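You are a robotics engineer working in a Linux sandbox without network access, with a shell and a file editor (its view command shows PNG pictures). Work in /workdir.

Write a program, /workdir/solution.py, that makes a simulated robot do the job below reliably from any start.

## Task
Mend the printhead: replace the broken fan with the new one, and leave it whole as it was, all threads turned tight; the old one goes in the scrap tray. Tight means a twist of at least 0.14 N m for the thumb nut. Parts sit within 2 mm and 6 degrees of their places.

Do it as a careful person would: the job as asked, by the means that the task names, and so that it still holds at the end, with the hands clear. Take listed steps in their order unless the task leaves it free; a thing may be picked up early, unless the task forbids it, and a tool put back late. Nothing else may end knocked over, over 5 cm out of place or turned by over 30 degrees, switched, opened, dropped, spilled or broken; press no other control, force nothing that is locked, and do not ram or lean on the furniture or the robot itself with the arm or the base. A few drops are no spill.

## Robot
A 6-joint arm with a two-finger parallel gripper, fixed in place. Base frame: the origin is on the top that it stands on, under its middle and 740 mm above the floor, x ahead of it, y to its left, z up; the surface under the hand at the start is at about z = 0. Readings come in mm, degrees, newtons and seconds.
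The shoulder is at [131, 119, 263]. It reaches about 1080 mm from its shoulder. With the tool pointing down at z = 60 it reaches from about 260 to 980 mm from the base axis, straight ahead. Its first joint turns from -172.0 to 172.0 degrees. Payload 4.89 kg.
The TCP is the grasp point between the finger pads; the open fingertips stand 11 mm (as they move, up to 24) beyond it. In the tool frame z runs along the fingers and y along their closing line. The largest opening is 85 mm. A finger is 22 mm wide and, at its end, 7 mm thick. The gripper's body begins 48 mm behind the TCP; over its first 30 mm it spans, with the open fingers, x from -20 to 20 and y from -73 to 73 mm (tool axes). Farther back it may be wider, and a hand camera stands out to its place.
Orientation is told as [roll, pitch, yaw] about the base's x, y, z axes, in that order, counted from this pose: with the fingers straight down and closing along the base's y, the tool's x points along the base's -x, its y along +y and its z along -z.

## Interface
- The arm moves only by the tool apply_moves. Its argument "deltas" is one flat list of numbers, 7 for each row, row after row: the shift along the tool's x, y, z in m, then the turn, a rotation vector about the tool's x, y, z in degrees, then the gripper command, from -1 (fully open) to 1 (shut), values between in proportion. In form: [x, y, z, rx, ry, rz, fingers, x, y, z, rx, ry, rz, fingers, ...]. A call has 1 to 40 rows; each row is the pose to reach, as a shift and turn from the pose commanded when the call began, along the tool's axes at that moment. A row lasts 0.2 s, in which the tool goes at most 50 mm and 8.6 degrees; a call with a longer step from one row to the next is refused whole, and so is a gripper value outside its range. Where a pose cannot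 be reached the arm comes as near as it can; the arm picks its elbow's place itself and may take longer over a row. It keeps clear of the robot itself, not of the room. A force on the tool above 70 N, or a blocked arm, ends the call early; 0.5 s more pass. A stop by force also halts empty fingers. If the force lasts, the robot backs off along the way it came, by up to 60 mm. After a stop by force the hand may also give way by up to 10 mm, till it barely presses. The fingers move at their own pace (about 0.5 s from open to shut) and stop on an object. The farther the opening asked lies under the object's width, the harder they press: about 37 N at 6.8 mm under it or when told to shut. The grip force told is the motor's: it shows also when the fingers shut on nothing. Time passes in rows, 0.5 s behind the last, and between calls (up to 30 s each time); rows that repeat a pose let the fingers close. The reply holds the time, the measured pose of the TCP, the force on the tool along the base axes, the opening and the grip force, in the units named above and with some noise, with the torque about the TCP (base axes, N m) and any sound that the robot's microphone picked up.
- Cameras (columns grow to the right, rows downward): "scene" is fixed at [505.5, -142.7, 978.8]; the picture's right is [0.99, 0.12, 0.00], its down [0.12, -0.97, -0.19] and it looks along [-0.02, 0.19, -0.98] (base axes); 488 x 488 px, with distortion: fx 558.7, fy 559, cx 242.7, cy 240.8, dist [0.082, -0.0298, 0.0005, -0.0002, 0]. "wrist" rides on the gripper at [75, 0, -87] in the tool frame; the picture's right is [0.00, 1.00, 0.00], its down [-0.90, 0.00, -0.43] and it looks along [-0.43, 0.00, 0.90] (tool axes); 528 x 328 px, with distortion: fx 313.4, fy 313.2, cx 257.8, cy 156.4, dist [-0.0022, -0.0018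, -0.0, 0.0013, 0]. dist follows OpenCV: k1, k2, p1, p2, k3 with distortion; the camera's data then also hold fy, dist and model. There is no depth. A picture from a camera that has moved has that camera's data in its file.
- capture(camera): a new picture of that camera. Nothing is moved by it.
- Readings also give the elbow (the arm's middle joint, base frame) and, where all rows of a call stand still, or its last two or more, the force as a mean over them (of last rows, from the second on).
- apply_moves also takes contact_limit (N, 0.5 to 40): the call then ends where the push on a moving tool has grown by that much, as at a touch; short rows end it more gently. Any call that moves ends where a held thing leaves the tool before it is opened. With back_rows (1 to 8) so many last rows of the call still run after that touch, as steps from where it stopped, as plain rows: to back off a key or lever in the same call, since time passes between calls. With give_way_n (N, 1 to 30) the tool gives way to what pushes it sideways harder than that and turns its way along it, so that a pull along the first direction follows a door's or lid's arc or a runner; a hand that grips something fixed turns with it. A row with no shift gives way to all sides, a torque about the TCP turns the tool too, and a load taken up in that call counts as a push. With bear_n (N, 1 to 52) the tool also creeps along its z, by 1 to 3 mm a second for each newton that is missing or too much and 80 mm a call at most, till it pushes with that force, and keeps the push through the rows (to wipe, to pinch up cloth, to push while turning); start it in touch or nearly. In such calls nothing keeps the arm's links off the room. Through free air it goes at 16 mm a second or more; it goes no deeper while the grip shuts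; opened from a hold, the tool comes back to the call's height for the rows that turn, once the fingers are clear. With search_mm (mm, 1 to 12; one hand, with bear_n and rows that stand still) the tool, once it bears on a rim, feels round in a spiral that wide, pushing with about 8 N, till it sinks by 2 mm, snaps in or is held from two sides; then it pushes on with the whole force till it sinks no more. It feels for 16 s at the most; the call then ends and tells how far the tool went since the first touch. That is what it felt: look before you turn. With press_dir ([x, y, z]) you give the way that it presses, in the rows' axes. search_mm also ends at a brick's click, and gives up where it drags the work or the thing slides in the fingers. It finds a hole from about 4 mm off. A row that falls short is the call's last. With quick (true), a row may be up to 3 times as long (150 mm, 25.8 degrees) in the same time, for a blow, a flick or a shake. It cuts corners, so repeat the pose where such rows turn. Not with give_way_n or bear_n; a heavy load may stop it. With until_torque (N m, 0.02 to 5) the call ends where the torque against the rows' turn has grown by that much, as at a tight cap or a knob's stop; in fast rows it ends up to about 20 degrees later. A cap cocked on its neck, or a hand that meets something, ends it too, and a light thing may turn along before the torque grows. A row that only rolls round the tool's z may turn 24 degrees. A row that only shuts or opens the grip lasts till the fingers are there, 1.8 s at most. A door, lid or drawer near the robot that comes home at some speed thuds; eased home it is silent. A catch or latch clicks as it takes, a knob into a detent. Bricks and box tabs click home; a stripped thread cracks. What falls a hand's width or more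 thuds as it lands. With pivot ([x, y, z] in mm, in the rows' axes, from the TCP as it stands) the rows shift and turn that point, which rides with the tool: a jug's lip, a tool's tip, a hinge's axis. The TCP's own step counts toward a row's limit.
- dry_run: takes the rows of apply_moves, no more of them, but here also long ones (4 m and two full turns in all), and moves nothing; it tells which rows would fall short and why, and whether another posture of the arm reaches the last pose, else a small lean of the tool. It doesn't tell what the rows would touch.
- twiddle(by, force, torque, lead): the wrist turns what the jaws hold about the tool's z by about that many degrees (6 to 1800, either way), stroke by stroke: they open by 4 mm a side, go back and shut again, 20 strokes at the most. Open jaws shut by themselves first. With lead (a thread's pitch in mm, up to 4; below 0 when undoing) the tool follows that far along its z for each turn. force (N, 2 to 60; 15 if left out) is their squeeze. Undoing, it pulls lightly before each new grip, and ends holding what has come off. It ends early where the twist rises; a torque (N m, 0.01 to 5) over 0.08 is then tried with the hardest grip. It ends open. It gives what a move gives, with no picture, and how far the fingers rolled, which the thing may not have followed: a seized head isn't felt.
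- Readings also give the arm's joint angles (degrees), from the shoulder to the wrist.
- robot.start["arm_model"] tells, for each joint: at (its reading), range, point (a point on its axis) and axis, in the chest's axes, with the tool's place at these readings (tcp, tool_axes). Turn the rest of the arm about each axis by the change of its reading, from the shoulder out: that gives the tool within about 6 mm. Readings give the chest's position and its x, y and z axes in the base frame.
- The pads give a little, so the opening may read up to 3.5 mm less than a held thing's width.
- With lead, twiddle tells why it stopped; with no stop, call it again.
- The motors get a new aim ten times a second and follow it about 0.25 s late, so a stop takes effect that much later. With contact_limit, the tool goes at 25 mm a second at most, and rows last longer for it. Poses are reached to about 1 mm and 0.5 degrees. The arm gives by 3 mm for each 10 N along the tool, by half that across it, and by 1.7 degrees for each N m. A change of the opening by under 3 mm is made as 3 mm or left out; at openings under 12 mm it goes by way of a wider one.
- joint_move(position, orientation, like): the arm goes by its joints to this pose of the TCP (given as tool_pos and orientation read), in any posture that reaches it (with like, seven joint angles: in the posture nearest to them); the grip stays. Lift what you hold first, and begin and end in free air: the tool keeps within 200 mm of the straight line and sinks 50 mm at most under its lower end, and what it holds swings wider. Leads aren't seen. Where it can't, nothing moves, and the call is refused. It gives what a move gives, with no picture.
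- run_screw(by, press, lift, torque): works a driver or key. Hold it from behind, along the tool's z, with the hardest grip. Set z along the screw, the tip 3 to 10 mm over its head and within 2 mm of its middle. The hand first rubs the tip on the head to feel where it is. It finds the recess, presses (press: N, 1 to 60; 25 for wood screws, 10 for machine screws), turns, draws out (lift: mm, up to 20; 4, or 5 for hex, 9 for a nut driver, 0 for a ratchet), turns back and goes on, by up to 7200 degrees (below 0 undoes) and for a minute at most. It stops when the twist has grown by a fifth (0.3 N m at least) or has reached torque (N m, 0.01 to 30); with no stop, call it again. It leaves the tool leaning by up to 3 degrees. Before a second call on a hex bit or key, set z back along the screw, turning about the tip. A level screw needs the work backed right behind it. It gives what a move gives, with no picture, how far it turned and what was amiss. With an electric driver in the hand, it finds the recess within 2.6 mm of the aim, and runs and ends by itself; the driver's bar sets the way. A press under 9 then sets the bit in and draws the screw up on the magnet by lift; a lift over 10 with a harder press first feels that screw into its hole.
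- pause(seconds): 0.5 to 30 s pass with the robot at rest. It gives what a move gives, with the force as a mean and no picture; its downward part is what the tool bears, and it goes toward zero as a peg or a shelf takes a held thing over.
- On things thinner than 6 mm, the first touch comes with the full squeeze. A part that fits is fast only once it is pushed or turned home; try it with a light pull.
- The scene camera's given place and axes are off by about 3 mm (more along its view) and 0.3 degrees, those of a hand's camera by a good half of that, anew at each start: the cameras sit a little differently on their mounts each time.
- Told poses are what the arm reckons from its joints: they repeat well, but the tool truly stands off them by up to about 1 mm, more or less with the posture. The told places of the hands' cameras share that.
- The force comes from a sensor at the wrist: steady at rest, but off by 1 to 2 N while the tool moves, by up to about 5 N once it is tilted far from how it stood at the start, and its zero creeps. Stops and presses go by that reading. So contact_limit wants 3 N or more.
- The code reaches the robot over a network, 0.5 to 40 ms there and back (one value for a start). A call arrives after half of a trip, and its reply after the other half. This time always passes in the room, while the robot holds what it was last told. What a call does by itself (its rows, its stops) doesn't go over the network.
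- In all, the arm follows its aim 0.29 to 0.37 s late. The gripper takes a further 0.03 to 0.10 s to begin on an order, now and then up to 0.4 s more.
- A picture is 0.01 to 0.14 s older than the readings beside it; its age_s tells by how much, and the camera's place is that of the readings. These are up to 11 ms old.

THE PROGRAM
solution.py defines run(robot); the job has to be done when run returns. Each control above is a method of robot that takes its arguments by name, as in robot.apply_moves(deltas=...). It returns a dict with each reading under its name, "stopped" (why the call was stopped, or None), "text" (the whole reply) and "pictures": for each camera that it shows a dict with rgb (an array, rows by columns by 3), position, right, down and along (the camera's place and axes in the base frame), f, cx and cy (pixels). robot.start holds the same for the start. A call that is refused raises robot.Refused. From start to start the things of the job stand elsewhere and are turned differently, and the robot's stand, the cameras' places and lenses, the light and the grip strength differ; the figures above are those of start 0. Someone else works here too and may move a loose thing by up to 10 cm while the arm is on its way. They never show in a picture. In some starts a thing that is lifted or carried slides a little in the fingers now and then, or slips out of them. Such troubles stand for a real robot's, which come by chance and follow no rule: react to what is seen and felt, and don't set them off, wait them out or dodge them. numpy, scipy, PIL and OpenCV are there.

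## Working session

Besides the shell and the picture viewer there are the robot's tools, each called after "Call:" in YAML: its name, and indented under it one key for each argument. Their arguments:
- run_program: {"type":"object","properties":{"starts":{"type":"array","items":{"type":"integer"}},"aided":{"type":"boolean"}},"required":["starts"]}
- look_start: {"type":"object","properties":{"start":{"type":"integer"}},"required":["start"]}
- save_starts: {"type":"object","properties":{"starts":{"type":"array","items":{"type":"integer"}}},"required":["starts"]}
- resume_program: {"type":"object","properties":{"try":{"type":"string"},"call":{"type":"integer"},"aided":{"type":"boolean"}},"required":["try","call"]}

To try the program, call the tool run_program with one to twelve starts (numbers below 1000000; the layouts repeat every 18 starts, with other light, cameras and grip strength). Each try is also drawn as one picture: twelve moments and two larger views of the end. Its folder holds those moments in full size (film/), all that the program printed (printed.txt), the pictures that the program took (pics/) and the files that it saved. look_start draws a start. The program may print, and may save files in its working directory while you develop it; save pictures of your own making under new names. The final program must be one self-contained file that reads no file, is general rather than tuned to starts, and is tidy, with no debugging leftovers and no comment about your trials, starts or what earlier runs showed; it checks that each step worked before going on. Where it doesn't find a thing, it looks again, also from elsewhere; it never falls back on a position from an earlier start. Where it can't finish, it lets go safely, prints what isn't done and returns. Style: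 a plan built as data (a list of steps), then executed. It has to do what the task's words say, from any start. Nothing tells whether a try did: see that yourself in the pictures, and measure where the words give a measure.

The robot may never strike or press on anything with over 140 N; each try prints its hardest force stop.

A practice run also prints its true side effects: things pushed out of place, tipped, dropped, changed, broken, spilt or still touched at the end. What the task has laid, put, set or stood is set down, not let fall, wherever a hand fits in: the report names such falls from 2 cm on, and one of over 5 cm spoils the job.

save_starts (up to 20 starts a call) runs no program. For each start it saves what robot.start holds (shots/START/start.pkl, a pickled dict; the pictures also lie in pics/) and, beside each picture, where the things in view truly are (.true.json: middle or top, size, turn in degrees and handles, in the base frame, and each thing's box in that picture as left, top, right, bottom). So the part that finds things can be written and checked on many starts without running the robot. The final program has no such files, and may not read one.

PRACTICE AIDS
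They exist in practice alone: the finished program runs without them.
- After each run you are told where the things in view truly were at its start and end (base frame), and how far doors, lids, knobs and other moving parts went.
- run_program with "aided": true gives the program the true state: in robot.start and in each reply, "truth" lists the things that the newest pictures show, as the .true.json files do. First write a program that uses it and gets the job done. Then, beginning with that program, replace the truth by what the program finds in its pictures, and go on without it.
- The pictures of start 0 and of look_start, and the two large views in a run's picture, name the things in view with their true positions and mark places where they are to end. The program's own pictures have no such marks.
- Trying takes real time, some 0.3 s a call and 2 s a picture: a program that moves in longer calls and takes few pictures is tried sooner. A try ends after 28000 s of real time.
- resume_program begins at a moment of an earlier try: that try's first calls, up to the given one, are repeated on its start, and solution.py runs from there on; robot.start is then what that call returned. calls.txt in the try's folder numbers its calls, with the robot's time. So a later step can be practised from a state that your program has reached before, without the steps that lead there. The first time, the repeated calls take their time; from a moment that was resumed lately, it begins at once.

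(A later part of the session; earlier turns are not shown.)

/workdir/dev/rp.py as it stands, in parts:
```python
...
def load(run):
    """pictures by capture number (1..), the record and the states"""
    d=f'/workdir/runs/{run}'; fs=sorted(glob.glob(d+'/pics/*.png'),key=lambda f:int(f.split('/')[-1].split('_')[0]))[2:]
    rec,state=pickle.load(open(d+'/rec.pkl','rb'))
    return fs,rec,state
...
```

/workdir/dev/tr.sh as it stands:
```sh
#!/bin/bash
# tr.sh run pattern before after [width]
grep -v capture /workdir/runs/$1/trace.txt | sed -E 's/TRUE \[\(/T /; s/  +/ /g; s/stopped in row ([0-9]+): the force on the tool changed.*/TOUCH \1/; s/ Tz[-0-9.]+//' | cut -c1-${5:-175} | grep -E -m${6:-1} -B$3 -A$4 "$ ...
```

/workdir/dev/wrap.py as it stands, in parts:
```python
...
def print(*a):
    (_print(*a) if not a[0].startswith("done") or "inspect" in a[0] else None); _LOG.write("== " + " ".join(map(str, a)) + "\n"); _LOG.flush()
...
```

```bash
cd /workdir; cat dev/arm.py; cat dev/geo.py; cat dev/wrap.py; cat dev/build.py; cat dev/ed.py
```

```text
from find import *
#--
# ---------------------------------------------------------------- the arm
# The hand's frame sits at the TCP with z up the fingers and y along their closing line;
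# the wrist camera is on its -x side.

TO_TOOL = np.array([-1.0, 1.0, -1.0])
FULL_OPENING = 85.0
WRIST_RANGE = 155.0


class Setback(Exception):
    """A step went wrong in a way that a fresh look and a new attempt may mend."""


class Bump(Setback):
    """The hand ran into something."""


def finger_reach(opening):
    """How far the fingertips stand beyond the TCP."""
    return float(np.interp(opening, (0, 22, 30, 50, 60, 72, 85), (24, 24.3, 23.8, 21.4, 19.2, 15.9, 11.1)))


def finger_lumps(opening):
    """The corners of both fingers with their links."""
    tip, half = -finger_reach(opening), opening / 2
    slices = ((12, (0, 9), tip - 1), (12, (0, 17), tip + 12), (14, (0, 24), tip + 30), (20, (0, 36), 48))
    return [np.array([(sx * x, side * (half + y), z) for x, ys, z in slices for y in ys for sx in (1, -1)])
            for side in (1, -1)]


def hand_points(opening):
    """Points all over the fingers, the gripper's body, the camera and the wrist."""
    tip, half = -finger_reach(opening), opening / 2
    slices = [(span(11, 5.5), half + np.array(ys), [tip + z]) for ys, z in
              (((0, 7.5), 0), ((0, 10), 7), ((0, 14), 14), ((0, 9, 18), 22), ((0, 10, 21), 30), ((0, 12, 26), 39))]
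    slices += [(span(18, 12), half + np.array((0, 11, 22, 32)), [tip + 48]), (span(20, 10), np.linspace(0, 73, 7), (50, 70)),
               (span(42, 14), (0, 20, 42), (82, 120, 170)), (np.linspace(-100, -55, 4), (0, 12, 24), (68, 105))]
    points = np.vstack([grid(*axes) for axes in slices])
    return np.vstack([points, points * (1, -1, 1), ring(60, 215), ring(140, 235)])


def lean(hands):
    """Degrees by which hands lean away from the camera's side, and along their closing line."""
    up = hands[..., 2, :3]
    return np.degrees(np.arctan2(-up[..., 0], up[..., 2])), np.degrees(np.arcsin(np.clip(up[..., 1], -1, 1)))


def upright_enough(hands):
    pitch, roll = lean(hands)
    return (pitch > -43) & (pitch < 56) & (np.abs(roll) < 30)


class Arm:
    """Moves, always reckoned from the measured pose."""

    def __init__(self, robot):
        self.robot = robot
        self.fingers = -1.0
        self.load = None
        self._read(robot.start)
        self.pillar = np.add(robot.start["arm_model"]["point"][0], robot.start["chest position"])[:2]
        x, y = self.hand[:2, 3] - self.pillar
        self.side_offset = math.hypot(x, y) * math.sin(math.atan2(y, x) - math.radians(self.joints[0]))
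        self.wrist_zero = wrap(self.joints[6] - self.joints[0] + yaw_of(self.hand))

    def _read(self, reply):
        roll, pitch, yaw = reply["orientation"]
        self.hand = pose(reply["tool_pos"], yaw, pitch, roll)
        self.opening = reply["grip_width"]
        self.force = np.array(reply["ft_force"], float)
        self.joints = reply["joint angles"]
        self.stopped = reply["stopped"] or ""
        if self.load is not None and (self.opening < self.load - 6 or "left the tool" in self.stopped):
            self.load = None
            raise Setback("the part slipped out of the fingers")

    @property
    def at(self):
        return self.hand[:3, 3].copy()

    def heading(self, xyz):
        """The hand's yaw at this place with the wrist in the middle of its range."""
        x, y = np.asarray(xyz)[:2] - self.pillar
        swing = math.asin(min(1.0, max(-1.0, self.side_offset / max(1.0, math.hypot(x, y)))))
        return math.degrees(math.atan2(y, x) - swing) + self.wrist_zero

    def wrist(self, goal):
        return wrap(self.heading(goal[:3, 3]) - yaw_of(goal))

    def way(self, goal, pace, start=None):
        """Poses on the straight way to a goal, one for each row; the wrist turns within its range."""
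        start = self.hand if start is None else start
        wrist = self.joints[6] + wrap(self.wrist(start) - self.joints[6]) if start is self.hand else self.wrist(start)
        turn = self.heading(goal[:3, 3]) - self.wrist(goal) - self.heading(start[:3, 3]) + wrist
        turn += wrap(yaw_of(goal) - yaw_of(start) - turn)
        tip = as_vector(inv(pose(yaw=turn) @ start) @ goal)[3:]
        shift = goal[:3, 3] - start[:3, 3]
        count = max(1, math.ceil(max(np.linalg.norm(shift) / pace, (abs(turn) + np.linalg.norm(tip)) / 8)))
        shares = np.arange(1, count + 1) / count
        poses = np.array([pose(yaw=share * turn) @ start @ nudge(np.r_[0, 0, 0, share * tip]) for share in shares])
        poses[:, :3, 3] = start[:3, 3] + np.outer(shares, shift)
        return poses

    def _rows(self, poses):
        steps = [as_vector(inv(self.hand) @ m) for m in poses]
        return [float(n) for v in steps for n in np.r_[v[:3] * TO_TOOL / 1000, v[3:] * TO_TOOL, self.fingers]]

    def reaches(self, goal, *further):
        """Whether the arm can go across and down to this pose, and on to further ones."""
        across = self.way(lifted(goal, max(0.0, 130 - goal[2, 3])), 400)
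        stages = [*across[::max(4, len(across) // 12)], across[-1], goal, *further]
        return "would fall short" not in self.robot.dry_run(deltas=self._rows(stages))

    def follow(self, poses, rest=0, guard=None):
        """Runs through poses. With a guard (N) it stops at a touch and returns False."""
        poses = list(poses) + [poses[-1]] * rest
        limits = {"contact_limit": guard} if guard else {}
        while poses:
            turned = np.cumsum([np.linalg.norm(as_vector(inv(a) @ b)[3:]) for a, b in zip([self.hand] + poses, poses[:40])])
            batch, poses = poses[:int((turned < 170).sum())], poses[int((turned < 170).sum()):]
            self._read(self.robot.apply_moves(deltas=self._rows(batch), **limits))
            if self.stopped and guard:
                return False
            if "force" in self.stopped:
                raise Bump("the hand met something on its way")
            miss = as_vector(inv(self.hand) @ batch[-1])
            if self.stopped or np.linalg.norm(miss[:3]) > 6 or np.linalg.norm(miss[3:]) > 4:
                raise Setback("the arm fell short of a pose")
        return True

    def move(self, goal, pace=35.0, rest=0, guard=None):
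        return self.follow(self.way(goal, pace), rest, guard)

    def settle(self, goal, within=0.45):
        """Takes out what is left of the error at a pose nearby."""
        for _ in range(4):
            miss = as_vector(inv(self.hand) @ goal)
            if np.linalg.norm(miss[:2]) < within and abs(miss[2]) < 2 * within and np.linalg.norm(miss[3:]) < 1.5 * within:
                break
            self.move(goal, pace=10, rest=1)

    def rise(self, dz, pace=35.0, rest=0, guard=None):
        return self.move(lifted(self.hand, dz), pace, rest, guard)

    def open_to(self, opening):
        self.load = None
        self.fingers = 1 - 2 * opening / FULL_OPENING
        if abs(self.opening - opening) > 1.5:
            self.follow([self.hand], rest=1)

    def grip(self, width):
        """Shuts the fingers; True if they hold something of this width."""
        self.fingers = 1.0
        self.follow([self.hand], rest=2)
        self.load = width if -3.5 < self.opening - width < 2.2 else None
        return self.load is not None

    def twiddle(self, degrees, lead, torque):
        """Turns a nut for a while; True if it ends holding the nut."""
        self.load = None
        reply = self.robot.twiddle(by=degrees, lead=math.copysign(lead, degrees), force=15, torque=torque)
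        self._read(reply)
        holding = reply["finger_force"] > 5 and self.opening > 12
        self.load = self.opening if holding else None
        self.fingers = 1.0 if holding else 1 - 2 * max(self.opening, 32) / FULL_OPENING
        return holding
import functools
import itertools
import math
from collections import namedtuple

import cv2
import numpy as np
from scipy import ndimage
from scipy.spatial import ConvexHull
from scipy.spatial.transform import Rotation


# ---------------------------------------------------------------- geometry (mm, degrees)

def wrap(angle, period=360.0):
    return (angle + period / 2) % period - period / 2


def pose(xyz=(0, 0, 0), yaw=0.0, pitch=0.0, roll=0.0):
    """A 4x4 pose: rolled about x, pitched about y, turned about z, then shifted."""
    m = np.eye(4)
    m[:3, :3] = Rotation.from_euler("xyz", [roll, pitch, yaw], degrees=True).as_matrix()
    m[:3, 3] = xyz
    return m


def nudge(vector):
    """The pose made of a shift and a rotation vector; also many at once."""
    vector = np.asarray(vector, float)
    flat = vector.reshape(-1, 6)
    m = np.tile(np.eye(4), (len(flat), 1, 1))
    m[:, :3, :3] = Rotation.from_rotvec(flat[:, 3:], degrees=True).as_matrix()
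    m[:, :3, 3] = flat[:, :3]
    return m.reshape(vector.shape[:-1] + (4, 4))


def nudged(m, vector, axes=np.eye(4)):
    """Pose m shifted, and turned about its own middle, along the axes of another pose."""
    pivot = axes.copy()
    pivot[:3, 3] = m[:3, 3]
    return pivot @ nudge(vector) @ inv(pivot) @ m


def as_vector(m):
    return np.r_[m[:3, 3], Rotation.from_matrix(m[:3, :3]).as_rotvec(degrees=True)]


def inv(m):
    return np.linalg.inv(m)


def apply(m, points):
    """Points carried by a pose, or by each of many."""
    shift = m[:3, 3] if m.ndim == 2 else m[:, None, :3, 3]
    return np.asarray(points, float) @ np.swapaxes(m[..., :3, :3], -1, -2) + shift


def unit(vectors):
    return vectors / (np.linalg.norm(vectors, axis=-1, keepdims=True) + 1e-9)


def yaw_of(m):
    return math.degrees(math.atan2(m[1, 0] - m[0, 1], m[0, 0] + m[1, 1]))


def tilt_of(m):
    return math.degrees(math.acos(min(1.0, max(-1.0, m[2, 2]))))


def lifted(m, dz):
    return pose((0, 0, dz)) @ m


def apart(a, b):
    """Level distance between two poses."""
    return float(np.hypot(*(a[:2, 3] - b[:2, 3])))


def grid(*axes):
    return np.stack(np.meshgrid(*axes, indexing="ij"), -1).reshape(-1, len(axes))


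def span(half, step):
    n = int(round(half / step))
    return np.arange(-n, n + 1) * float(step)


def ring(radius, z=0.0, count=24, middle=(0, 0)):
    turn = np.linspace(0, 2 * np.pi, count, endpoint=False)
    return np.column_stack([middle[0] + radius * np.cos(turn), middle[1] + radius * np.sin(turn), np.full(count, z)])


def disc(radius):
    size = 2 * max(1, int(round(radius))) + 1
    return cv2.getStructuringElement(cv2.MORPH_ELLIPSE, (size, size))


def sample(image, uv):
    """Bilinear values of an image at pixel positions of any shape; 0 outside it."""
    flat = np.ascontiguousarray(uv, np.float32).reshape(-1, 2)
    count = len(flat)
    flat = np.vstack([flat, np.zeros((-count % 1024, 2), np.float32)]).reshape(-1, 1024, 2)
    values = cv2.remap(image, flat, None, cv2.INTER_LINEAR)
    return values.reshape((-1,) + image.shape[2:])[:count].reshape(uv.shape[:-1] + image.shape[2:])


# ---------------------------------------------------------------- pictures

class View:
    """A picture with its camera; `mount` corrects the camera's told pose."""

    def __init__(self, picture, mount=np.eye(4)):
        self.rgb = np.asarray(picture["rgb"], np.float32)
        self.smooth = cv2.GaussianBlur(self.rgb, (0, 0), 0.8)
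        self.told = np.eye(4)
        axes = np.column_stack([picture["right"], picture["down"], picture["along"]])
        self.told[:3, :3] = Rotation.from_matrix(axes).as_matrix()
        self.told[:3, 3] = picture["position"]
        self.frame = self.told @ mount
        self.focal = np.array([picture["f"], picture.get("fy", picture["f"])], float)
        self.centre = np.array([picture["cx"], picture["cy"]], float)
        self.dist = np.asarray(picture.get("dist", np.zeros(5)), float)

    @property
    def eye(self):
        return self.frame[:3, 3]

    def _distort(self, xy):
        k1, k2, p1, p2, k3 = self.dist
        x, y = xy[..., 0], xy[..., 1]
        r2 = np.minimum(x * x + y * y, 1.5)
        radial = 1 + r2 * (k1 + r2 * (k2 + r2 * k3))
        return np.stack([x * radial + 2 * p1 * x * y + p2 * (r2 + 2 * x * x),
                         y * radial + p1 * (r2 + 2 * y * y) + 2 * p2 * x * y], -1)

    def project(self, points, frame=None):
        frame = self.frame if frame is None else frame
        local = (np.asarray(points, float) - frame[:3, 3]) @ frame[:3, :3]
        xy = np.clip(local[..., :2] / np.maximum(local[..., 2:], 1.0), -5, 5)
        return self._distort(xy) * self.focal + self.centre

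    def ray(self, uv):
        seen = (np.asarray(uv, float) - self.centre) / self.focal
        xy = seen.copy()
        for _ in range(8):
            xy += seen - self._distort(xy)
        direction = np.concatenate([xy, np.ones(xy.shape[:-1] + (1,))], -1) @ self.frame[:3, :3].T
        return unit(direction)

    def on_level(self, uv, z):
        direction = self.ray(uv)
        return self.eye + direction * ((z - self.eye[2]) / np.minimum(direction[..., 2:], -1e-3))

    def inside(self, uv, margin=2):
        rows, cols = self.rgb.shape[:2]
        return ((uv[..., 0] > margin) & (uv[..., 0] < cols - 1 - margin)
                & (uv[..., 1] > margin) & (uv[..., 1] < rows - 1 - margin))

    def mm_per_px(self, point):
        return float(np.linalg.norm(np.asarray(point) - self.eye) / self.focal[0])


# ======== practice only
import pickle as _pk, time as _time, traceback as _tb
np.set_printoptions(precision=2, suppress=True, linewidth=200)
_LOG = open("trace.txt", "w"); _REC = []; _STATE = {}; _STOP = False; _DROP = 0; _JOB = []; _RNG = []
_N = {"nut": "thumb nut", "guard": "fan guard", "duct": "fan duct", "old fan": "broken fan", "new fan": "new fan", "tray": "scrap tray"}
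def _fmt(a):
    if isinstance(a, tuple) and len(a) == 2 and (a[0] is None or getattr(a[0], "shape", 0) == (4, 4)):
        return "None" if a[0] is None else f"{a[0][:3,3]} yaw {yaw_of(a[0]):.1f} tilt {tilt_of(a[0]):.1f} merit {a[1]:.2f}"
    return f"{a:.2f}" if isinstance(a, float) else str(a)
def note(*a):
    extra = ""
    if len(a) > 1 and _REC and "truth" in _REC[-1][2]:
        nm = _N.get("nut" if a[1].startswith("nut") else a[1]) if isinstance(a[1], str) else ("thumb nut" if a[0] == "nut on stud" else None)
        extra = " TRUE " + str([(x["centre"], x["yaw"], x["tilt"]) for x in _REC[-1][2]["truth"] if x["name"] == nm and "centre" in x]) if nm else ""
    _LOG.write("   # " + " ".join(_fmt(x) for x in a) + extra + "\n"); _LOG.flush()
_print = print
def print(*a):
    (_print(*a) if not a[0].startswith("done") or "inspect" in a[0] else None); _LOG.write("== " + " ".join(map(str, a)) + "\n"); _LOG.flush()
class _Spy:
    def __init__(s, r): s.r = r; s.start = r.start; s.Refused = r.Refused; s.pics = 0
    def __getattr__(s, name):
        def call(**kw):
            job = _JOB[0] if _JOB else None
            if (_DROP and name == "apply_moves" and job and job.held and job.arm.load and len(kw["deltas"]) >= 35 and kw["deltas"][6] == 1
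                    and np.abs(np.reshape(kw["deltas"], (-1, 7))[-1, :3]).max() > 0.03 and _RNG[0].random() < _DROP):
                rows = np.reshape(kw["deltas"], (-1, 7)); k = _RNG[0].integers(1, len(rows) - 1); rows = rows[:k + 3].copy()
                rows[k:, 6] = 1 - 2 * min(85, job.arm.load + 8) / 85; rows[k + 1:, :6] = rows[k + 1, :6]
                r = s.r.apply_moves(deltas=[float(x) for x in rows.ravel()]); _REC.append(("inject", {}, {}))
                _LOG.write(f"{len(_REC)} INJECT drop of {job.held} at {r['tool_pos']}\n"); _print("INJECT", job.held, r["tool_pos"][2])
                r = dict(r, stopped="a held thing left the tool")
                _REC.pop()
            else:
                r = getattr(s.r, name)(**kw)
            k = {a: (len(b) // 7 if a == "deltas" else b) for a, b in kw.items()}
            _REC.append((name, kw, {a: b for a, b in r.items() if a != "pictures"}))
            if name == "capture":
                s.pics += 1; _LOG.write(f"{len(_REC)} capture {kw['camera']} pic {s.pics}\n")
            elif name == "dry_run":
                if "would" in r["text"]: _LOG.write(f"{len(_REC)} dry {r['text'][:140]}\n")
            elif "tool_pos" in r:
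                ex = {a: b for a, b in r.items() if a in ("fingers rolled", "strokes") or "sound" in a or "heard" in a}
                _LOG.write(f"{len(_REC)} {name[:5]} {list(k.values())} t{r['t']} {r['tool_pos']} {r['orientation']} F{r['ft_force']} Tz{r['wrist_torque'][2]} w{r['grip_width']} f{r['finger_force']} j7 {r['joint angles'][6]} {ex or ''} {(r['stopped'] or '')[:75]}\n")
            return r
        return call
_run = run; _attempt = attempt
def attempt(job, title, step, arguments):
    b = job.bench; _JOB[:] = [job]
    _STATE[title] = dict(call=len(_REC), mount=b.mount, head=b.head, where=dict(b.where), lost=set(b.lost), clearness=dict(b.clearness))
    if title == "undo the first nut":
        t = b.terrain(); im = np.dstack([np.clip(b.bare.values * 4, 0, 160), np.clip(b.bare.values * 4, 0, 160), np.where(t.values > b.level + 1, np.clip(t.values + 60, 0, 255), 0)]).astype(np.uint8)
        cv2.imwrite("map.png", im[::-1, ::-1])
        if _STOP: raise SystemExit
    return _attempt(job, title, step, arguments)
def run(robot):
    t = _time.time(); _RNG.append(np.random.default_rng(int(robot.start["pictures"]["wrist"]["rgb"].sum())))
    try: _run(_Spy(robot))
    except SystemExit: pass
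    except Exception: _LOG.write(_tb.format_exc()); raise
    finally:
        _LOG.write(f"wall {_time.time() - t:.0f}\n"); _LOG.flush(); _pk.dump((_REC, _STATE), open("rec.pkl", "wb"))
import sys,re
parts=[open('/workdir/dev/geo.py').read()]
for n in ('shapes','find','arm','bench','grasp','job'):
    parts.append(open(f'/workdir/dev/{n}.py').read().split('#--\n',1)[1])
s='\n\n'.join(parts)
if 'final' in sys.argv:
    s=re.sub(r'^ *note\(.*\)\n','',s,flags=re.M)
else:
    s+=open('/workdir/dev/wrap.py').read()
if 'stop' in sys.argv: s=s.replace('_STOP = False','_STOP = True')
for a in sys.argv:
    if a.startswith('drop='): s=s.replace('_DROP = 0','_DROP = '+a[5:])
open('/workdir/solution.py','w').write(s)
compile(s,'solution.py','exec'); print(len(s.splitlines()),'lines')

def sub(f,a,b,n=1):
    f='/workdir/dev/'+f+'.py'; s=open(f).read(); assert s.count(a)>=1,(f,a); open(f,'w').write(s.replace(a,b) if n==0 else s.replace(a,b,n))
def between(f,a,b,new):
    f='/workdir/dev/'+f+'.py'; s=open(f).read(); i=s.index(a); j=s.index(b,i) if b else len(s); open(f,'w').write(s[:i]+new+s[j:])
```

```bash
cd /workdir; cat dev/bench.py; cat dev/grasp.py
```

```text
from arm import *
#--
# ---------------------------------------------------------------- the bench

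# Boxes (x from, x to, y from, y to, top) that hold the head without its loose parts, and the tray.
HEAD_BOXES = [(-60, 60, -48, 48, 8), (-35, 35, -32, 32, 16), (-64, 0, -6, 6, 37), (0, 48, -11, 11, 42),
              (-26, 26, -26, 26, 46)] + [(x - 3, x + 3, y - 3, y + 3, STUD_TOP) for x, y in STUDS]
TRAY_BOXES = [(-55, -49, -60, 60, 15), (49, 55, -60, 60, 15), (-55, 55, -60, -54, 15), (-55, 55, 54, 60, 15),
              (-55, 55, -60, 60, -11)]
TRAY_FLOOR = 4.0
MAP_CELL, MAP_HALF = 2.0, 520.0
MAP_STEPS = span(MAP_HALF, MAP_CELL)
TALLEST = 280.0


def box_corners(box):
    return grid(box[:2], box[2:4], [box[4]])


class Chart:
    """Values on a grid over the bench round the head."""

    def __init__(self, middle, values):
        self.middle, self.values, self.grown = middle, values, {0: values}

    def index(self, points):
        return np.round((np.asarray(points)[..., :2] - self.middle + MAP_HALF) / MAP_CELL).astype(np.int32)

    def at(self, points, margin=0):
        """The greatest value within the margin of each place."""
        if margin not in self.grown:
            self.grown[margin] = cv2.dilate(self.values, disc(margin / MAP_CELL))
        index = np.clip(self.index(points), 0, len(self.values) - 1)
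        return self.grown[margin][index[..., 0], index[..., 1]]

    def paint(self, points, value):
        cv2.fillConvexPoly(self.values, cv2.convexHull(self.index(points)[:, ::-1].copy()), float(value))

    def distances(self, free):
        """A chart of how far each place is from one that is not free."""
        return Chart(self.middle, MAP_CELL * cv2.distanceTransform(free.astype(np.uint8), cv2.DIST_L2, 5))


def crowding(terrain, hands, opening):
    """How much the hand at each of these poses would be in the way of things; 0 if well clear."""
    points, level, total = apply(hands, hand_points(opening)), terrain.values.min(), 0
    for margin, over, weight in ((0, 0, 4.0), (4, 2, 0.5), (12, 8, 0.12)):
        tops = terrain.at(points, margin)
        total += weight * np.clip(np.where(tops > level + 1, tops + over - points[..., 2], 0).max(-1), 0, 6)
    return total


class Bench:
    """What is known of the bench and the things on it, and the looking that tells it."""

    def __init__(self, robot, arm):
        self.robot, self.arm = robot, arm
        self.mount = np.eye(4)
        self.head = self.seen_bare = self.explained = self.bare = self.tall = None
        self.bumps = []
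        self.where, self.clearness, self.lost = {}, {}, set()

    @property
    def level(self):
        return self.head[2, 3] if self.head is not None else 0.0

    def look(self, camera="wrist", hidden=()):
        picture = self.robot.capture(camera=camera)["pictures"][camera]
        if camera != "wrist":
            return Look(picture)
        fingers = [apply(self.arm.hand, lump) for lump in finger_lumps(self.arm.opening)]
        return Look(picture, self.mount, [*fingers, *hidden])

    def seat(self, name, stud=(0, 0)):
        return self.head @ pose((*stud, kind(name).seat))

    def remember(self, name, m):
        self.where[name] = m @ FLIP if name == "guard" and tilt_of(m) > 90 else m
        self.lost.discard(name)
        return self.where[name]

    def lose(self, name, m=None):
        self.where[name] = self.where.get(name, self.head) if m is None else m
        self.lost.add(name)

    def known(self, without=None):
        return {name: m for name, m in self.where.items() if name != without and name not in self.lost}

    # -- charts

    def extend_map(self, looks):
        """Notes where the bench shows bare. All else is taken to be the taller the wider it is."""
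        if self.seen_bare is None:
            self.seen_bare, self.explained = (Chart(self.head[:2, 3].copy(), np.zeros((len(MAP_STEPS),) * 2, np.uint8))
                                              for _ in range(2))
        middle, seen_bare = self.seen_bare.middle, self.seen_bare.values
        places = grid(middle[0] + MAP_STEPS, middle[1] + MAP_STEPS, [self.level]).reshape(*seen_bare.shape, 3)
        for look in looks:
            uv = look.project(places)
            plain = cv2.morphologyEx(look.masks["bench"] & ~look.masks["paper"], cv2.MORPH_OPEN, disc(3))
            seen_bare |= look.shows(uv) & (sample(plain, uv) > 0) & (np.linalg.norm(places - look.eye, axis=2) < 1.7 * look.eye[2])
        self.explained.paint(ring(100, middle=middle), 1)
        for name, m in self.known().items():
            self.explained.paint(np.vstack([ring(26) + corner for corner in apply(m, kind(name).shape.corners)]), 1)
        patches = cv2.connectedComponents(seen_bare | self.explained.values)[1]
        other = (patches != patches[len(patches) // 2, len(patches) // 2]).astype(np.uint8)
        depth = self.explained.distances(cv2.morphologyEx(other, cv2.MORPH_OPEN, disc(6))).values
        self.tall = Chart(middle, np.where(depth > 0, self.level + np.minimum(3 * depth, TALLEST), -TALLEST).astype(np.float32))
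        self.bare = self.explained.distances(cv2.morphologyEx(seen_bare & ~other, cv2.MORPH_CLOSE, disc(2)))

    def ground(self, without=None):
        """A chart of the heights of the bench and of the known things on it."""
        lumps = [apply(self.head, box_corners(box)) for box in HEAD_BOXES]
        for name, m in self.known(without).items():
            lumps += [apply(m, lump) for lump in (map(box_corners, TRAY_BOXES) if name == "tray" else kind(name).shape.lumps)]
        chart = Chart(self.tall.middle, np.full_like(self.tall.values, self.level))
        for lump in sorted(lumps, key=lambda lump: lump[:, 2].max()):
            chart.paint(lump, lump[:, 2].max())
        return chart

    def terrain(self, without=None):
        """A chart of the heights of all that stands on the bench, known or not."""
        bumps = Chart(self.tall.middle, np.full_like(self.tall.values, self.level))
        for bump in self.bumps:
            bumps.paint(ring(60, middle=bump), bump[2])
        return Chart(bumps.middle, np.maximum.reduce([self.ground(without).values, self.tall.values, bumps.values]))

    # -- finding things

    def twins(self, name):
        return [m for other, m in self.known(name).items() if kind(other) is kind(name)]

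    def sightings(self, looks, name):
        """Rough places of a thing in pictures from several sides, the likeliest first."""
        own, ground, ranked = kind(name), self.ground(name), []
        bodies = [look.body(own) for look in looks]
        heights = self.level + np.arange(own.height / 2, 105, 8)
        patch = np.vstack([ring(own.width / 4, count=8), np.zeros(3)])
        for look, body in zip(looks, bodies):
            found = look.blobs(body, heights[0], *own.area)
            found += look.blobs(look.masks[own.label], heights[0], 60, 700) if own.label else []
            for point in found:
                points = np.array([look.on_level(look.project(point), z) for z in heights])
                points = points[points[:, 2] < ground.at(points, 24) + own.height / 2 + 4]
                votes, shown = 0.0, 1.0
                for other, mask in zip(looks, bodies):
                    uv = other.project(points[:, None] + patch)
                    votes, shown = votes + (sample(mask, uv) * other.shows(uv)).mean(1), shown + other.shows(uv).mean(1)
                point = points[np.argmax(votes / shown)]
                label = look.share(own.label, point + ring(4, own.height / 2)) if own.label else 0
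                doubt = (np.linalg.norm(point[:2] - self.where[name][:2, 3]) / 150 + max(0, self.tall.at(point)) / 120
                         - 4 * np.max(votes / shown) - 2 * min(1, 2 * label))
                if (look.share("paper", point[None]) < 0.5 and np.linalg.norm(point[:2] - self.head[:2, 3]) < MAP_HALF - 60
                        and all(np.linalg.norm(point - twin[:3, 3]) > 14 for twin in self.twins(name))):
                    ranked.append((doubt, point))
        return [point for _, point in sorted(ranked, key=lambda entry: entry[0])]

    def levelled(self, looks, name, m, merit):
        """A fit made exact by the knowledge that the thing lies flat on the bench, if it does."""
        own = kind(name)
        if tilt_of(m) < (12 if own.shape is NUT else 3) and abs(m[2, 3] - self.level - own.height / 2) < 3:
            flat = pose((*m[:2, 3], self.level + own.height / 2), yaw_of(m))
            flat, flat_merit = refine(looks, own, flat, (2, 2, 0.2, 0.1, 0.1, 2))
            if flat_merit > merit - 0.06:
                return flat, flat_merit
        return m, merit

    def identify(self, looks, name, near):
        """Fits a thing, however it lies, to looks from several sides; True if it is there."""
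        if name == "tray":
            seeds = [pose((near[0] + x, near[1] + y, self.level + 15), yaw) for x, y, yaw in grid(span(24, 4), span(24, 4), span(90, 6))]
            m, merit = best_fit(looks, kind(name), np.array(seeds), (4, 4, 0.2, 0.1, 0.1, 5), blur=3)
        else:
            m, merit = self.levelled(looks, name, *fit_any_way(looks, kind(name), near, self.ground(name)))
        note("identify", name, (m, merit))
        if merit < 0.48 or any(np.linalg.norm(m[:3, 3] - twin[:3, 3]) < 12 for twin in self.twins(name)):
            return False
        self.remember(name, m)
        self.clearness[name] = merit
        return True

    def confirm(self, name, hidden=()):
        """The pose of a thing by a new picture; a setback unless it is close to where it was."""
        own, last, looks = kind(name), self.where[name], [self.look(hidden=hidden)]
        seeds = nudged(last, grid(span(6, 2), span(6, 2), span(2, 2), [0], [0], span(6, 3)))
        flat = name == "tray" or (own.shape is NUT and tilt_of(last) < 2)
        spread = (2, 2, 0.3, 0.2, 0.2, 2) if flat else (2, 2, 2, 2.5, 2.5, 2.5)
        fits = [refine(looks, own, last, spread),
                best_fit(looks, own, seeds[seeds[:, 2, 3] == last[2, 3]] if flat else seeds, spread, tries=2)]
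        m, merit = max((self.levelled(looks, name, *fit) for fit in fits), key=lambda fit: fit[1])
        note("confirm", name, (m, merit))
        if merit < 0.68 * self.clearness.get(name, 0.9):
            self.lose(name)
            raise Setback(f"the {name} is not where it was")
        return self.remember(name, m)

    def nut_height(self, look, stud):
        """How far over its seat a nut stands on this stud, or None."""
        seat = self.seat("nut", stud)
        seeds = np.array([lifted(seat, dz) for dz in np.arange(-1.0, 8)])
        m, merit = best_fit([look], kind("nut"), seeds, (0.15, 0.15, 2, 0.3, 0.3, 0.1), tries=1)
        note("nut on stud", stud, (m, merit))
        return m[2, 3] - seat[2, 3] if merit > 0.5 and apart(m, seat) < 1.5 else None

    def fit_held(self, name, expected, give):
        """The pose of the held part, or None; `give` is how far it may be off in x, y and z."""
        own, looks = kind(name), [self.look()]
        spread = (*give, 0.5, 0.5, 0.5) if own.shape is NUT else (2, 2, 2, 2, 2, 1)
        fits = [refine(looks, own, lifted(expected, dz), spread) for dz in (0, -3.5)[:1 + (give[2] > 1)]]
        m, merit = max(fits[0], *((m, merit - 0.04) for m, merit in fits), key=lambda fit: fit[1])
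        if own.shape is not NUT or merit < 0.45:
            seeds = nudged(expected, grid(span(12, 1.5), [0], span(9, 3), [0], span(24, 4), [0]), self.arm.hand)
            other, other_merit = best_fit(looks, own, seeds, (2, 1, 2, 0.7, 3, 1), self.arm.hand, tries=2)
            if other_merit > merit + (0.25 if own.shape is NUT else 0.04):
                m, merit = other, other_merit
        note("held", name, (m, merit), as_vector(inv(self.arm.hand) @ m))
        return m if merit > 0.4 else None
from bench import *
#--
# ---------------------------------------------------------------- grasps

# hand: its pose in the part's frame; square: whether it comes straight down on the part's top;
# cost: for a small patch under the pads and for the regrasps that are needed after it.
Grasp = namedtuple("Grasp", "hand width square cost")
REGRASP_COST = 5.0
PLAY = 14.0


def rests(name):
    """The directions of a part's frame that may point down as it is laid, with the regrasps then left."""
    shape = kind(name).shape
    sides = [(-1, 0, 0)] if shape is DUCT else ring(1, count=72 if shape is NUT else 4)
    return [(np.array(down, float), left) for down, left in
            [((0, 0, -1), 0), ((0, 0, 1), 0 if shape is GUARD else 2)] + [(side, 1) for side in sides]]


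def ways_to_lay(name, in_hand, width):
    """Hand poses over the origin that stand the held part on the level, each with its cost, the best first."""
    points, ways = hand_points(width), []
    for down, left in rests(name):
        x, y, z = -in_hand[:3, :3] @ down
        if abs(y) < 0.1 and z > 0.5:
            hand = pose(roll=math.degrees(math.asin(y))) @ pose(pitch=-math.degrees(math.atan2(x, z)))
            part = hand @ in_hand
            hand = pose((-part[0, 3], -part[1, 3], -kind(name).shape.foot(part))) @ hand
            poke = max(0.0, 0.3 - apply(hand, points)[:, 2].min())
            if upright_enough(hand) and poke < 6:
                ways.append((REGRASP_COST * left + 0.8 * poke + tilt_of(hand) / 60 + 20 * abs(y), hand))
    return sorted(ways, key=lambda way: way[0])


@functools.cache
def grasps(name):
    own, found = kind(name), []
    is_nut = own.shape is NUT
    middle = pose((0, 0, 2.5 if is_nut else 0))
    side = grid([0], [0], span(5, 0.5)) if is_nut else grid(span(25, 1), [0], span(own.height / 2, 0.5))
    deepest = 5.5 if is_nut else own.height / 2 - 2.4
    turns = range(0, 360, 15) if is_nut else (0, 180) if own.shape is DUCT else (0, 90, 180, 270)
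    for pitch in range(-180, 180, 10):
        for bite in deepest - np.arange(0, 12, 2):
            hand = pose(pitch=pitch) @ pose((0, 0, finger_reach(own.width) - bite))
            x, _, z = apply(inv(hand), side).T
            bearing = ((np.abs(x) <= 11) & (z >= -finger_reach(own.width))).mean() / (1 if is_nut else 0.44)
            ways = ways_to_lay(name, inv(middle @ hand), own.width)
            square = pitch == 0 and bite > deepest - 3
            if bearing > 0.3 and ways:
                cost = 3 * max(0, 1 - bearing) + (0 if square else REGRASP_COST + ways[0][0])
                found += [Grasp(middle @ pose(yaw=turn) @ hand, own.width, square, cost) for turn in turns]
    for spin in () if is_nut else range(0, 360, 15):
        hand = pose(yaw=spin, pitch=90) @ pose((0, 0, finger_reach(own.height) + 10), 90)
        ways = ways_to_lay(name, inv(hand), own.height)
        if ways:
            found += [Grasp(hand @ pose(yaw=turn), own.height, False, 2 * REGRASP_COST + ways[0][0]) for turn in (0, 180)]
    return found
```

```bash
cd /workdir; head -20 runs/017_start20/trace.txt | cut -c1-330; for s in 23 25 28; do echo ---- $s; dev/tr.sh 017_start$s "fell short" 4 2 300 1; done
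```

```text
1 capture scene pic 1
2 dry would fall short: row 1, 2, 3, 4 (row 1: the arm would meet the robot's body; short by 67.0 mm and 6.0 degrees; another posture of the arm r
3 dry would fall short: row 1, 2, 3, 4 (row 1: the arm would meet the robot's body; short by 68.0 mm and 6.0 degrees; another posture of the arm r
4 dry would fall short: row 1, 2, 3 (row 1: the arm would meet the robot's body; short by 71.0 mm and 6.0 degrees; another posture of the arm reac
5 dry would fall short: row 1, 2, 3 (row 1: the arm would meet the robot's body; short by 76.0 mm and 6.0 degrees; no clear posture reaches the la
6 dry would fall short: row 1, 2, 3 (row 1: the arm would meet the robot's body; short by 51.0 mm and 5.0 degrees; no clear posture reaches the la
7 dry would fall short: row 1, 2, 3 (row 1: the arm would meet the robot's body; short by 29.0 mm and 3.0 degrees; no clear posture reaches the la
8 dry would fall short: row 1, 2, 3 (row 1: the arm would meet the robot's body; short by 16.0 mm and 2.0 degrees; no clear posture reaches the la
9 apply [10] t1.7 [-236.0, -739.1, 418.8] [-0.1, 0.1, 12.8] F[-0.2, 0.2, 0.0] Tz0.01 w85.1 f0.0 j7 -134.3  
== find the printhead: the arm fell short of a pose
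10 capture scene pic 2
11 dry would fall short: row 1, 2, 3 (row 1: the arm would meet the robot's body; short by 127.0 mm and 8.0 degrees; another posture of the arm rea
12 dry would fall short: row 1, 2, 3 (row 1: the arm would meet the robot's body; short by 142.0 mm and 8.0 degrees; another posture of the arm rea
13 dry would fall short: row 1, 2, 3 (row 1: the arm would meet the robot's body; short by 115.0 mm and 6.0 degrees; another posture of the arm rea
14 dry would fall short: row 1, 2, 3 (row 1: the arm would meet the robot's body; short by 132.0 mm and 6.0 degrees; no clear posture reaches the l
15 dry would fall short: row 1, 2, 3 (row 1: the arm would meet the robot's body; short by 185.0 mm and 7.0 degrees; no clear posture reaches the l
16 dry would fall short: row 1, 2, 3 (row 1: the arm would meet the robot's body; short by 115.0 mm and 3.0 degrees; no clear posture reaches the l
17 dry would fall short: row 1, 2, 3 (row 1: the arm would meet the robot's body; short by 79.0 mm and 0.0 degrees; no clear posture reaches the la
18 apply [8] t3.1 [-235.9, -739.3, 418.4] [-0.1, 0.2, 12.7] F[0.0, 0.1, -0.2] Tz0.0 w85.1 f0.1 j7 -134.2  
== find the printhead: the arm fell short of a pose
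---- 23
458 apply [6] t894.5 [73.8, -498.8, 75.6] [-0.4, -39.9, -95.9] F[-2.5, 0.9, 0.5] w63.5 f0.2 j7 -9.0 
 # confirm new fan [ 68.31 -539.63 24.11] yaw -96.1 tilt 90.0 merit 0.78 T [69.0, -540.0, 25.0], -6.0, 90)]
 # grasp new fan [-14.33 0. 17.08 0. -40. 0. ] 50 6.92 7.75 T [69.0, -540.0, 25.0], -6.0, 90)]
461 apply [20] t895.9 [74.1, -498.8, 118.1] [-0.4, -39.9, -95.9] F[-2.0, 0.4, 1.0] w63.5 f0.0 j7 -9.0 
== fit the new fan: the arm fell short of a pose
 # grasp new fan [-14.33 0. 17.08 0. -40. 0. ] 50 6.92 7.75 T [69.0, -540.0, 25.0], -6.0, 90)]
463 apply [18] t896.8 [74.1, -498.8, 117.9] [-0.4, -39.9, -95.9] F[-2.2, 0.4, 1.1] w63.5 f0.1 j7 -9.0 
---- 25
537 apply [10, 7] t1026.8 [547.7, -252.4, 37.5] [-5.5, 15.0, -14.6] F[0.4, -0.3, -0.7] w35.5 f0.1 j7 -21.7 
538 apply [3] t1028.4 [549.0, -254.0, 42.8] [-5.9, 14.9, -14.7] F[0.7, -2.1, 11.2] w11.5 f41.9 j7 -21.6 
539 apply [2] t1030.4 [549.4, -254.3, 43.9] [-5.9, 14.9, -14.7] F[0.1, -0.1, -1.8] w35.5 f0.2 j7 -21.6 
540 apply [4] t1031.8 [555.6, -253.8, 68.7] [-2.4, 16.2, -21.1] F[-0.3, -0.4, -1.5] w35.5 f0.0 j7 -16.3 
== tighten the first nut: the arm fell short of a pose
541 apply [2] t1033.2 [555.5, -253.8, 68.6] [-2.4, 16.3, -21.1] F[-0.2, -0.3, -1.4] w85.2 f0.1 j7 -16.3 
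543 apply [22] t1038.2 [540.6, -252.8, 230.2] [-0.4, 0.2, 77.9] F[0.4, -0.7, -1.3] w85.2 f0.0 j7 -120.0 
---- 28
288 apply [7] t664.0 [148.0, 843.1, 51.5] [0.1, 48.9, -8.6] F[-2.2, -1.3, -1.4] w63.6 f0.0 j7 63.1 
 # confirm new fan [100.7 851.27 8.12] yaw 171.1 tilt 0.0 merit 0.94 T [100.0, 850.0, 8.0], 81.0, 0)]
 # grasp new fan [ 0. 0. 16.3 -0. -0. -90. ] 50 0.42 0.56 T [100.0, 850.0, 8.0], 81.0, 0)]
291 apply [27] t667.3 [129.9, 843.3, 135.6] [0.7, 30.9, 24.3] F[-0.8, -1.7, -1.1] w63.6 f0.1 j7 41.4 
== fit the new fan: the arm fell short of a pose
 # grasp new fan [ 0. 0. 16.3 -0. -0. -90. ] 50 0.42 0.56 T [100.0, 850.0, 8.0], 81.0, 0)]
293 apply [17] t671.4 [101.6, 851.5, 95.1] [0.0, 0.0, 80.9] F[0.3, -0.3, 0.2] w63.6 f0.0 j7 -2.7 
```

```bash
cd /workdir; cat > dev/a.py <<'E'
import pickle,sys
for run,calls in (('017_start20',(2,8,9,18)),('017_start23',(461,)),('017_start25',(540,)),('017_start28',(291,))):
    rec,st=pickle.load(open(f'/workdir/runs/{run}/rec.pkl','rb'))
    for c in calls:
        n,kw,r=rec[c-1]
        print(run,c,n,r['text'][:700].replace('\n',' | '))
        print()
E
python3 dev/a.py; python3 -c "
import pickle
s=pickle.load(open('/workdir/shots/20/start.pkl','rb')); print({k:v for k,v in s.items() if k not in ('pictures','text','arm_model')}); print(s['arm_model'])"; cat shots/20/pics/*scene*.true.json | head -c 900
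```

```text
017_start20 2 dry_run would fall short: row 1, 2, 3, 4 (row 1: the arm would meet the robot's body; short by 67.0 mm and 6.0 degrees; another posture of the arm reaches the last pose)

017_start20 8 dry_run would fall short: row 1, 2, 3 (row 1: the arm would meet the robot's body; short by 16.0 mm and 2.0 degrees; no clear posture reaches the last pose from here)

017_start20 9 apply_moves t: 1.7 | tool_pos: [-236.0, -739.1, 418.8] | orientation: [-0.1, 0.1, 12.8] | ft_force: [-0.2, 0.2, 0.0] | wrist_torque: [0.0, -0.03, 0.01] | grip_width: 85.1 | finger_force: 0.0 | joint angles: [-121.5, 46.0, 0.0, 28.8, 75.0, 90.1, -134.3] | elbow: [-94.0, -264.1, 558.2] | out of reach, approached as far as the arm can: row 4 (row 4: the arm would meet the robot's body; short by 3.0 mm and 1.0 degrees) | joints allow a turn about the tool's z of: [300.0, -40.0] | chest position: [-0.1, -0.2, 263.1] | chest axes: [[1.0, 0.0, 0.0], [0.0, 1.0, 0.0], [0.0, 0.0, 1.0]]

017_start20 18 apply_moves t: 3.1 | tool_pos: [-235.9, -739.3, 418.4] | orientation: [-0.1, 0.2, 12.7] | ft_force: [0.0, 0.1, -0.2] | wrist_torque: [0.0, -0.03, 0.0] | grip_width: 85.1 | finger_force: 0.1 | joint angles: [-121.5, 45.9, 0.0, 29.1, 75.2, 90.1, -134.2] | elbow: [-93.0, -263.8, 559.0] | out of reach, approached as far as the arm can: row 3 (row 3: the arm would meet the robot's body; short by 25.0 mm and 1.0 degrees) | joints allow a turn about the tool's z of: [300.0, -40.0] | chest position: [-0.1, -0.2, 263.1] | chest axes: [[1.0, 0.0, 0.0], [0.0, 1.0, 0.0], [0.0, 0.0, 1.0]]

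017_start23 461 apply_moves t: 895.9 | tool_pos: [74.1, -498.8, 118.1] | orientation: [-0.4, -39.9, -95.9] | ft_force: [-2.0, 0.4, 1.0] | wrist_torque: [0.0, -0.14, 0.2] | grip_width: 63.5 | finger_force: 0.0 | joint angles: [-107.6, 30.0, 0.0, 145.7, 215.1, 82.9, -9.0] | elbow: [3.0, -205.1, 631.0] | out of reach, approached as far as the arm can: row 3 (row 3: the arm would meet the robot's body; short by 16.0 mm and 0.0 degrees) | joints allow a turn about the tool's z of: [0.0, -160.0] | chest position: [0.1, -0.1, 263.0] | chest axes: [[1.0, 0.0, 0.0], [0.0, 1.0, 0.0], [0.0, 0.0, 1.0]] | stops so far: 1, the hardest at 70 N

017_start25 540 apply_moves t: 1031.8 | tool_pos: [555.6, -253.8, 68.7] | orientation: [-2.4, 16.2, -21.1] | ft_force: [-0.3, -0.4, -1.5] | wrist_torque: [0.0, 0.03, 0.0] | grip_width: 35.5 | finger_force: 0.0 | joint angles: [-37.9, 34.9, 0.0, 101.8, 121.8, 97.0, -16.3] | elbow: [256.0, -144.0, 612.1] | joints allow a turn about the tool's z of: [190.0, -160.0] | chest position: [-0.0, 0.0, 262.9] | chest axes: [[1.0, 0.0, 0.0], [0.0, 1.0, 0.0], [0.0, 0.0, 1.0]]

017_start28 291 apply_moves t: 667.3 | tool_pos: [129.9, 843.3, 135.6] | orientation: [0.7, 30.9, 24.3] | ft_force: [-0.8, -1.7, -1.1] | wrist_torque: [0.23, -0.07, -0.08] | grip_width: 63.6 | finger_force: 0.1 | joint angles: [69.9, 80.2, 0.0, 3.0, 61.1, 68.0, 41.4] | elbow: [198.2, 396.1, 335.1] | out of reach, approached as far as the arm can: row 12 (row 12: joint 3 at its end (1 is at the shoulder); short by 3.0 mm and 3.0 degrees) | joints allow a turn about the tool's z of: [130.0, -210.0] | chest position: [0.1, 0.1, 262.9] | chest axes: [[1.0, 0.0001, 0.0], [-0.0001, 1.0, 0.0], [0.0, 0.0, 1.0]]

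{'stopped': None, 't': 0.0, 'tool_pos': [-235.2, -739.3, 465.1], 'orientation': [0.0, 0.0, 0.1], 'ft_force': [0.0, 0.0, 0.0], 'wrist_torque': [0.0, 0.0, 0.0], 'grip_width': 85.1, 'finger_force': 0.2, 'joint angles': [-121.5, 54.3, 0.0, 5.8, 60.1, 90.0, -121.5], 'elbow': [-114.0, -298.1, 511.1], 'chest position': [-0.1, -0.2, 263.1], 'chest axes': [[1.0, 0.0004, 0.0], [-0.0004, 1.0, 0.0], [0.0, 0.0, 1.0]]}
{'at': [-121.48, 54.28, 0.0, 5.77, 60.08, 89.98, -121.53], 'range': [[-170.0, 170.0], [-95.0, 112.0], [0.0, 0.0], [2.0, 164.0], [-66.0, 273.0], [-170.0, 170.0], [-175.0, 175.0]], 'point': [[60.0, 0.0, 0.0], [177.7, -72.1, 0.0], [177.7, -72.1, 0.0], [-114.2, -297.9, 248.2], [-291.6, -587.5, 443.9], [-183.3, -653.9, 443.9], [-235.5, -739.2, 344.0]], 'axis': [[0.0, 0.0, 1.0], [0.8528, -0.5222, 0.0], [0.0, 0.0, 0.0], [0.8528, -0.5222, 0.0], [-0.8528, 0.5222, 0.0], [0.5222, 0.8528, -0.0006], [-0.0001, -0.0007, -1.0]], 'slides': [False, False, False, False, False, False, False], 'tcp': [-235.5, -739.3, 201.9], 'tool_axes': [[-1.0, -0.0008, 0.0001], [-0.0008, 1.0, -0.0007], [-0.0001, -0.0007, -1.0]]}
{"time_s": 0.0, "things": [{"name": "new fan", "centre": [64.0, -517.0, 8.0], "size": [50.0, 50.0, 15.0], "yaw": -40.0, "tilt": 0, "foot_top_z": [0.0, 15.0], "box": [212, 316, 254, 359]}, {"name": "fan duct", "centre": [180.0, -469.0, 68.0], "size": [73.0, 54.0, 14.0], "yaw": -90.0, "tilt": 0, "foot_top_z": [61.0, 75.0], "box": [185, 239, 231, 273]}, {"name": "fan guard", "centre": [180.0, -460.0, 79.0], "size": [50.0, 50.0, 9.0], "yaw": -90.0, "tilt": 0, "foot_top_z": [75.0, 84.0], "box": [187, 237, 218, 269]}, {"name": "thumb nut", "centre": [200.0, -480.0, 91.0], "size": [22.0, 22.0, 15.0], "yaw": -90.0, "tilt": 0, "foot_top_z": [84.0, 99.0], "box": [209, 231, 222, 246]}, {"name":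 "thumb nut", "centre": [160.0, -440.0, 91.0], "size": [22.0, 22.0, 15.0], "yaw": -90.0, "tilt": 0, "foot_top_z": [84.0, 99.0], "box": [181, 252, 196, 268]}, {"name": "broken fan", "centre": [180.0, -460.0, 5
```

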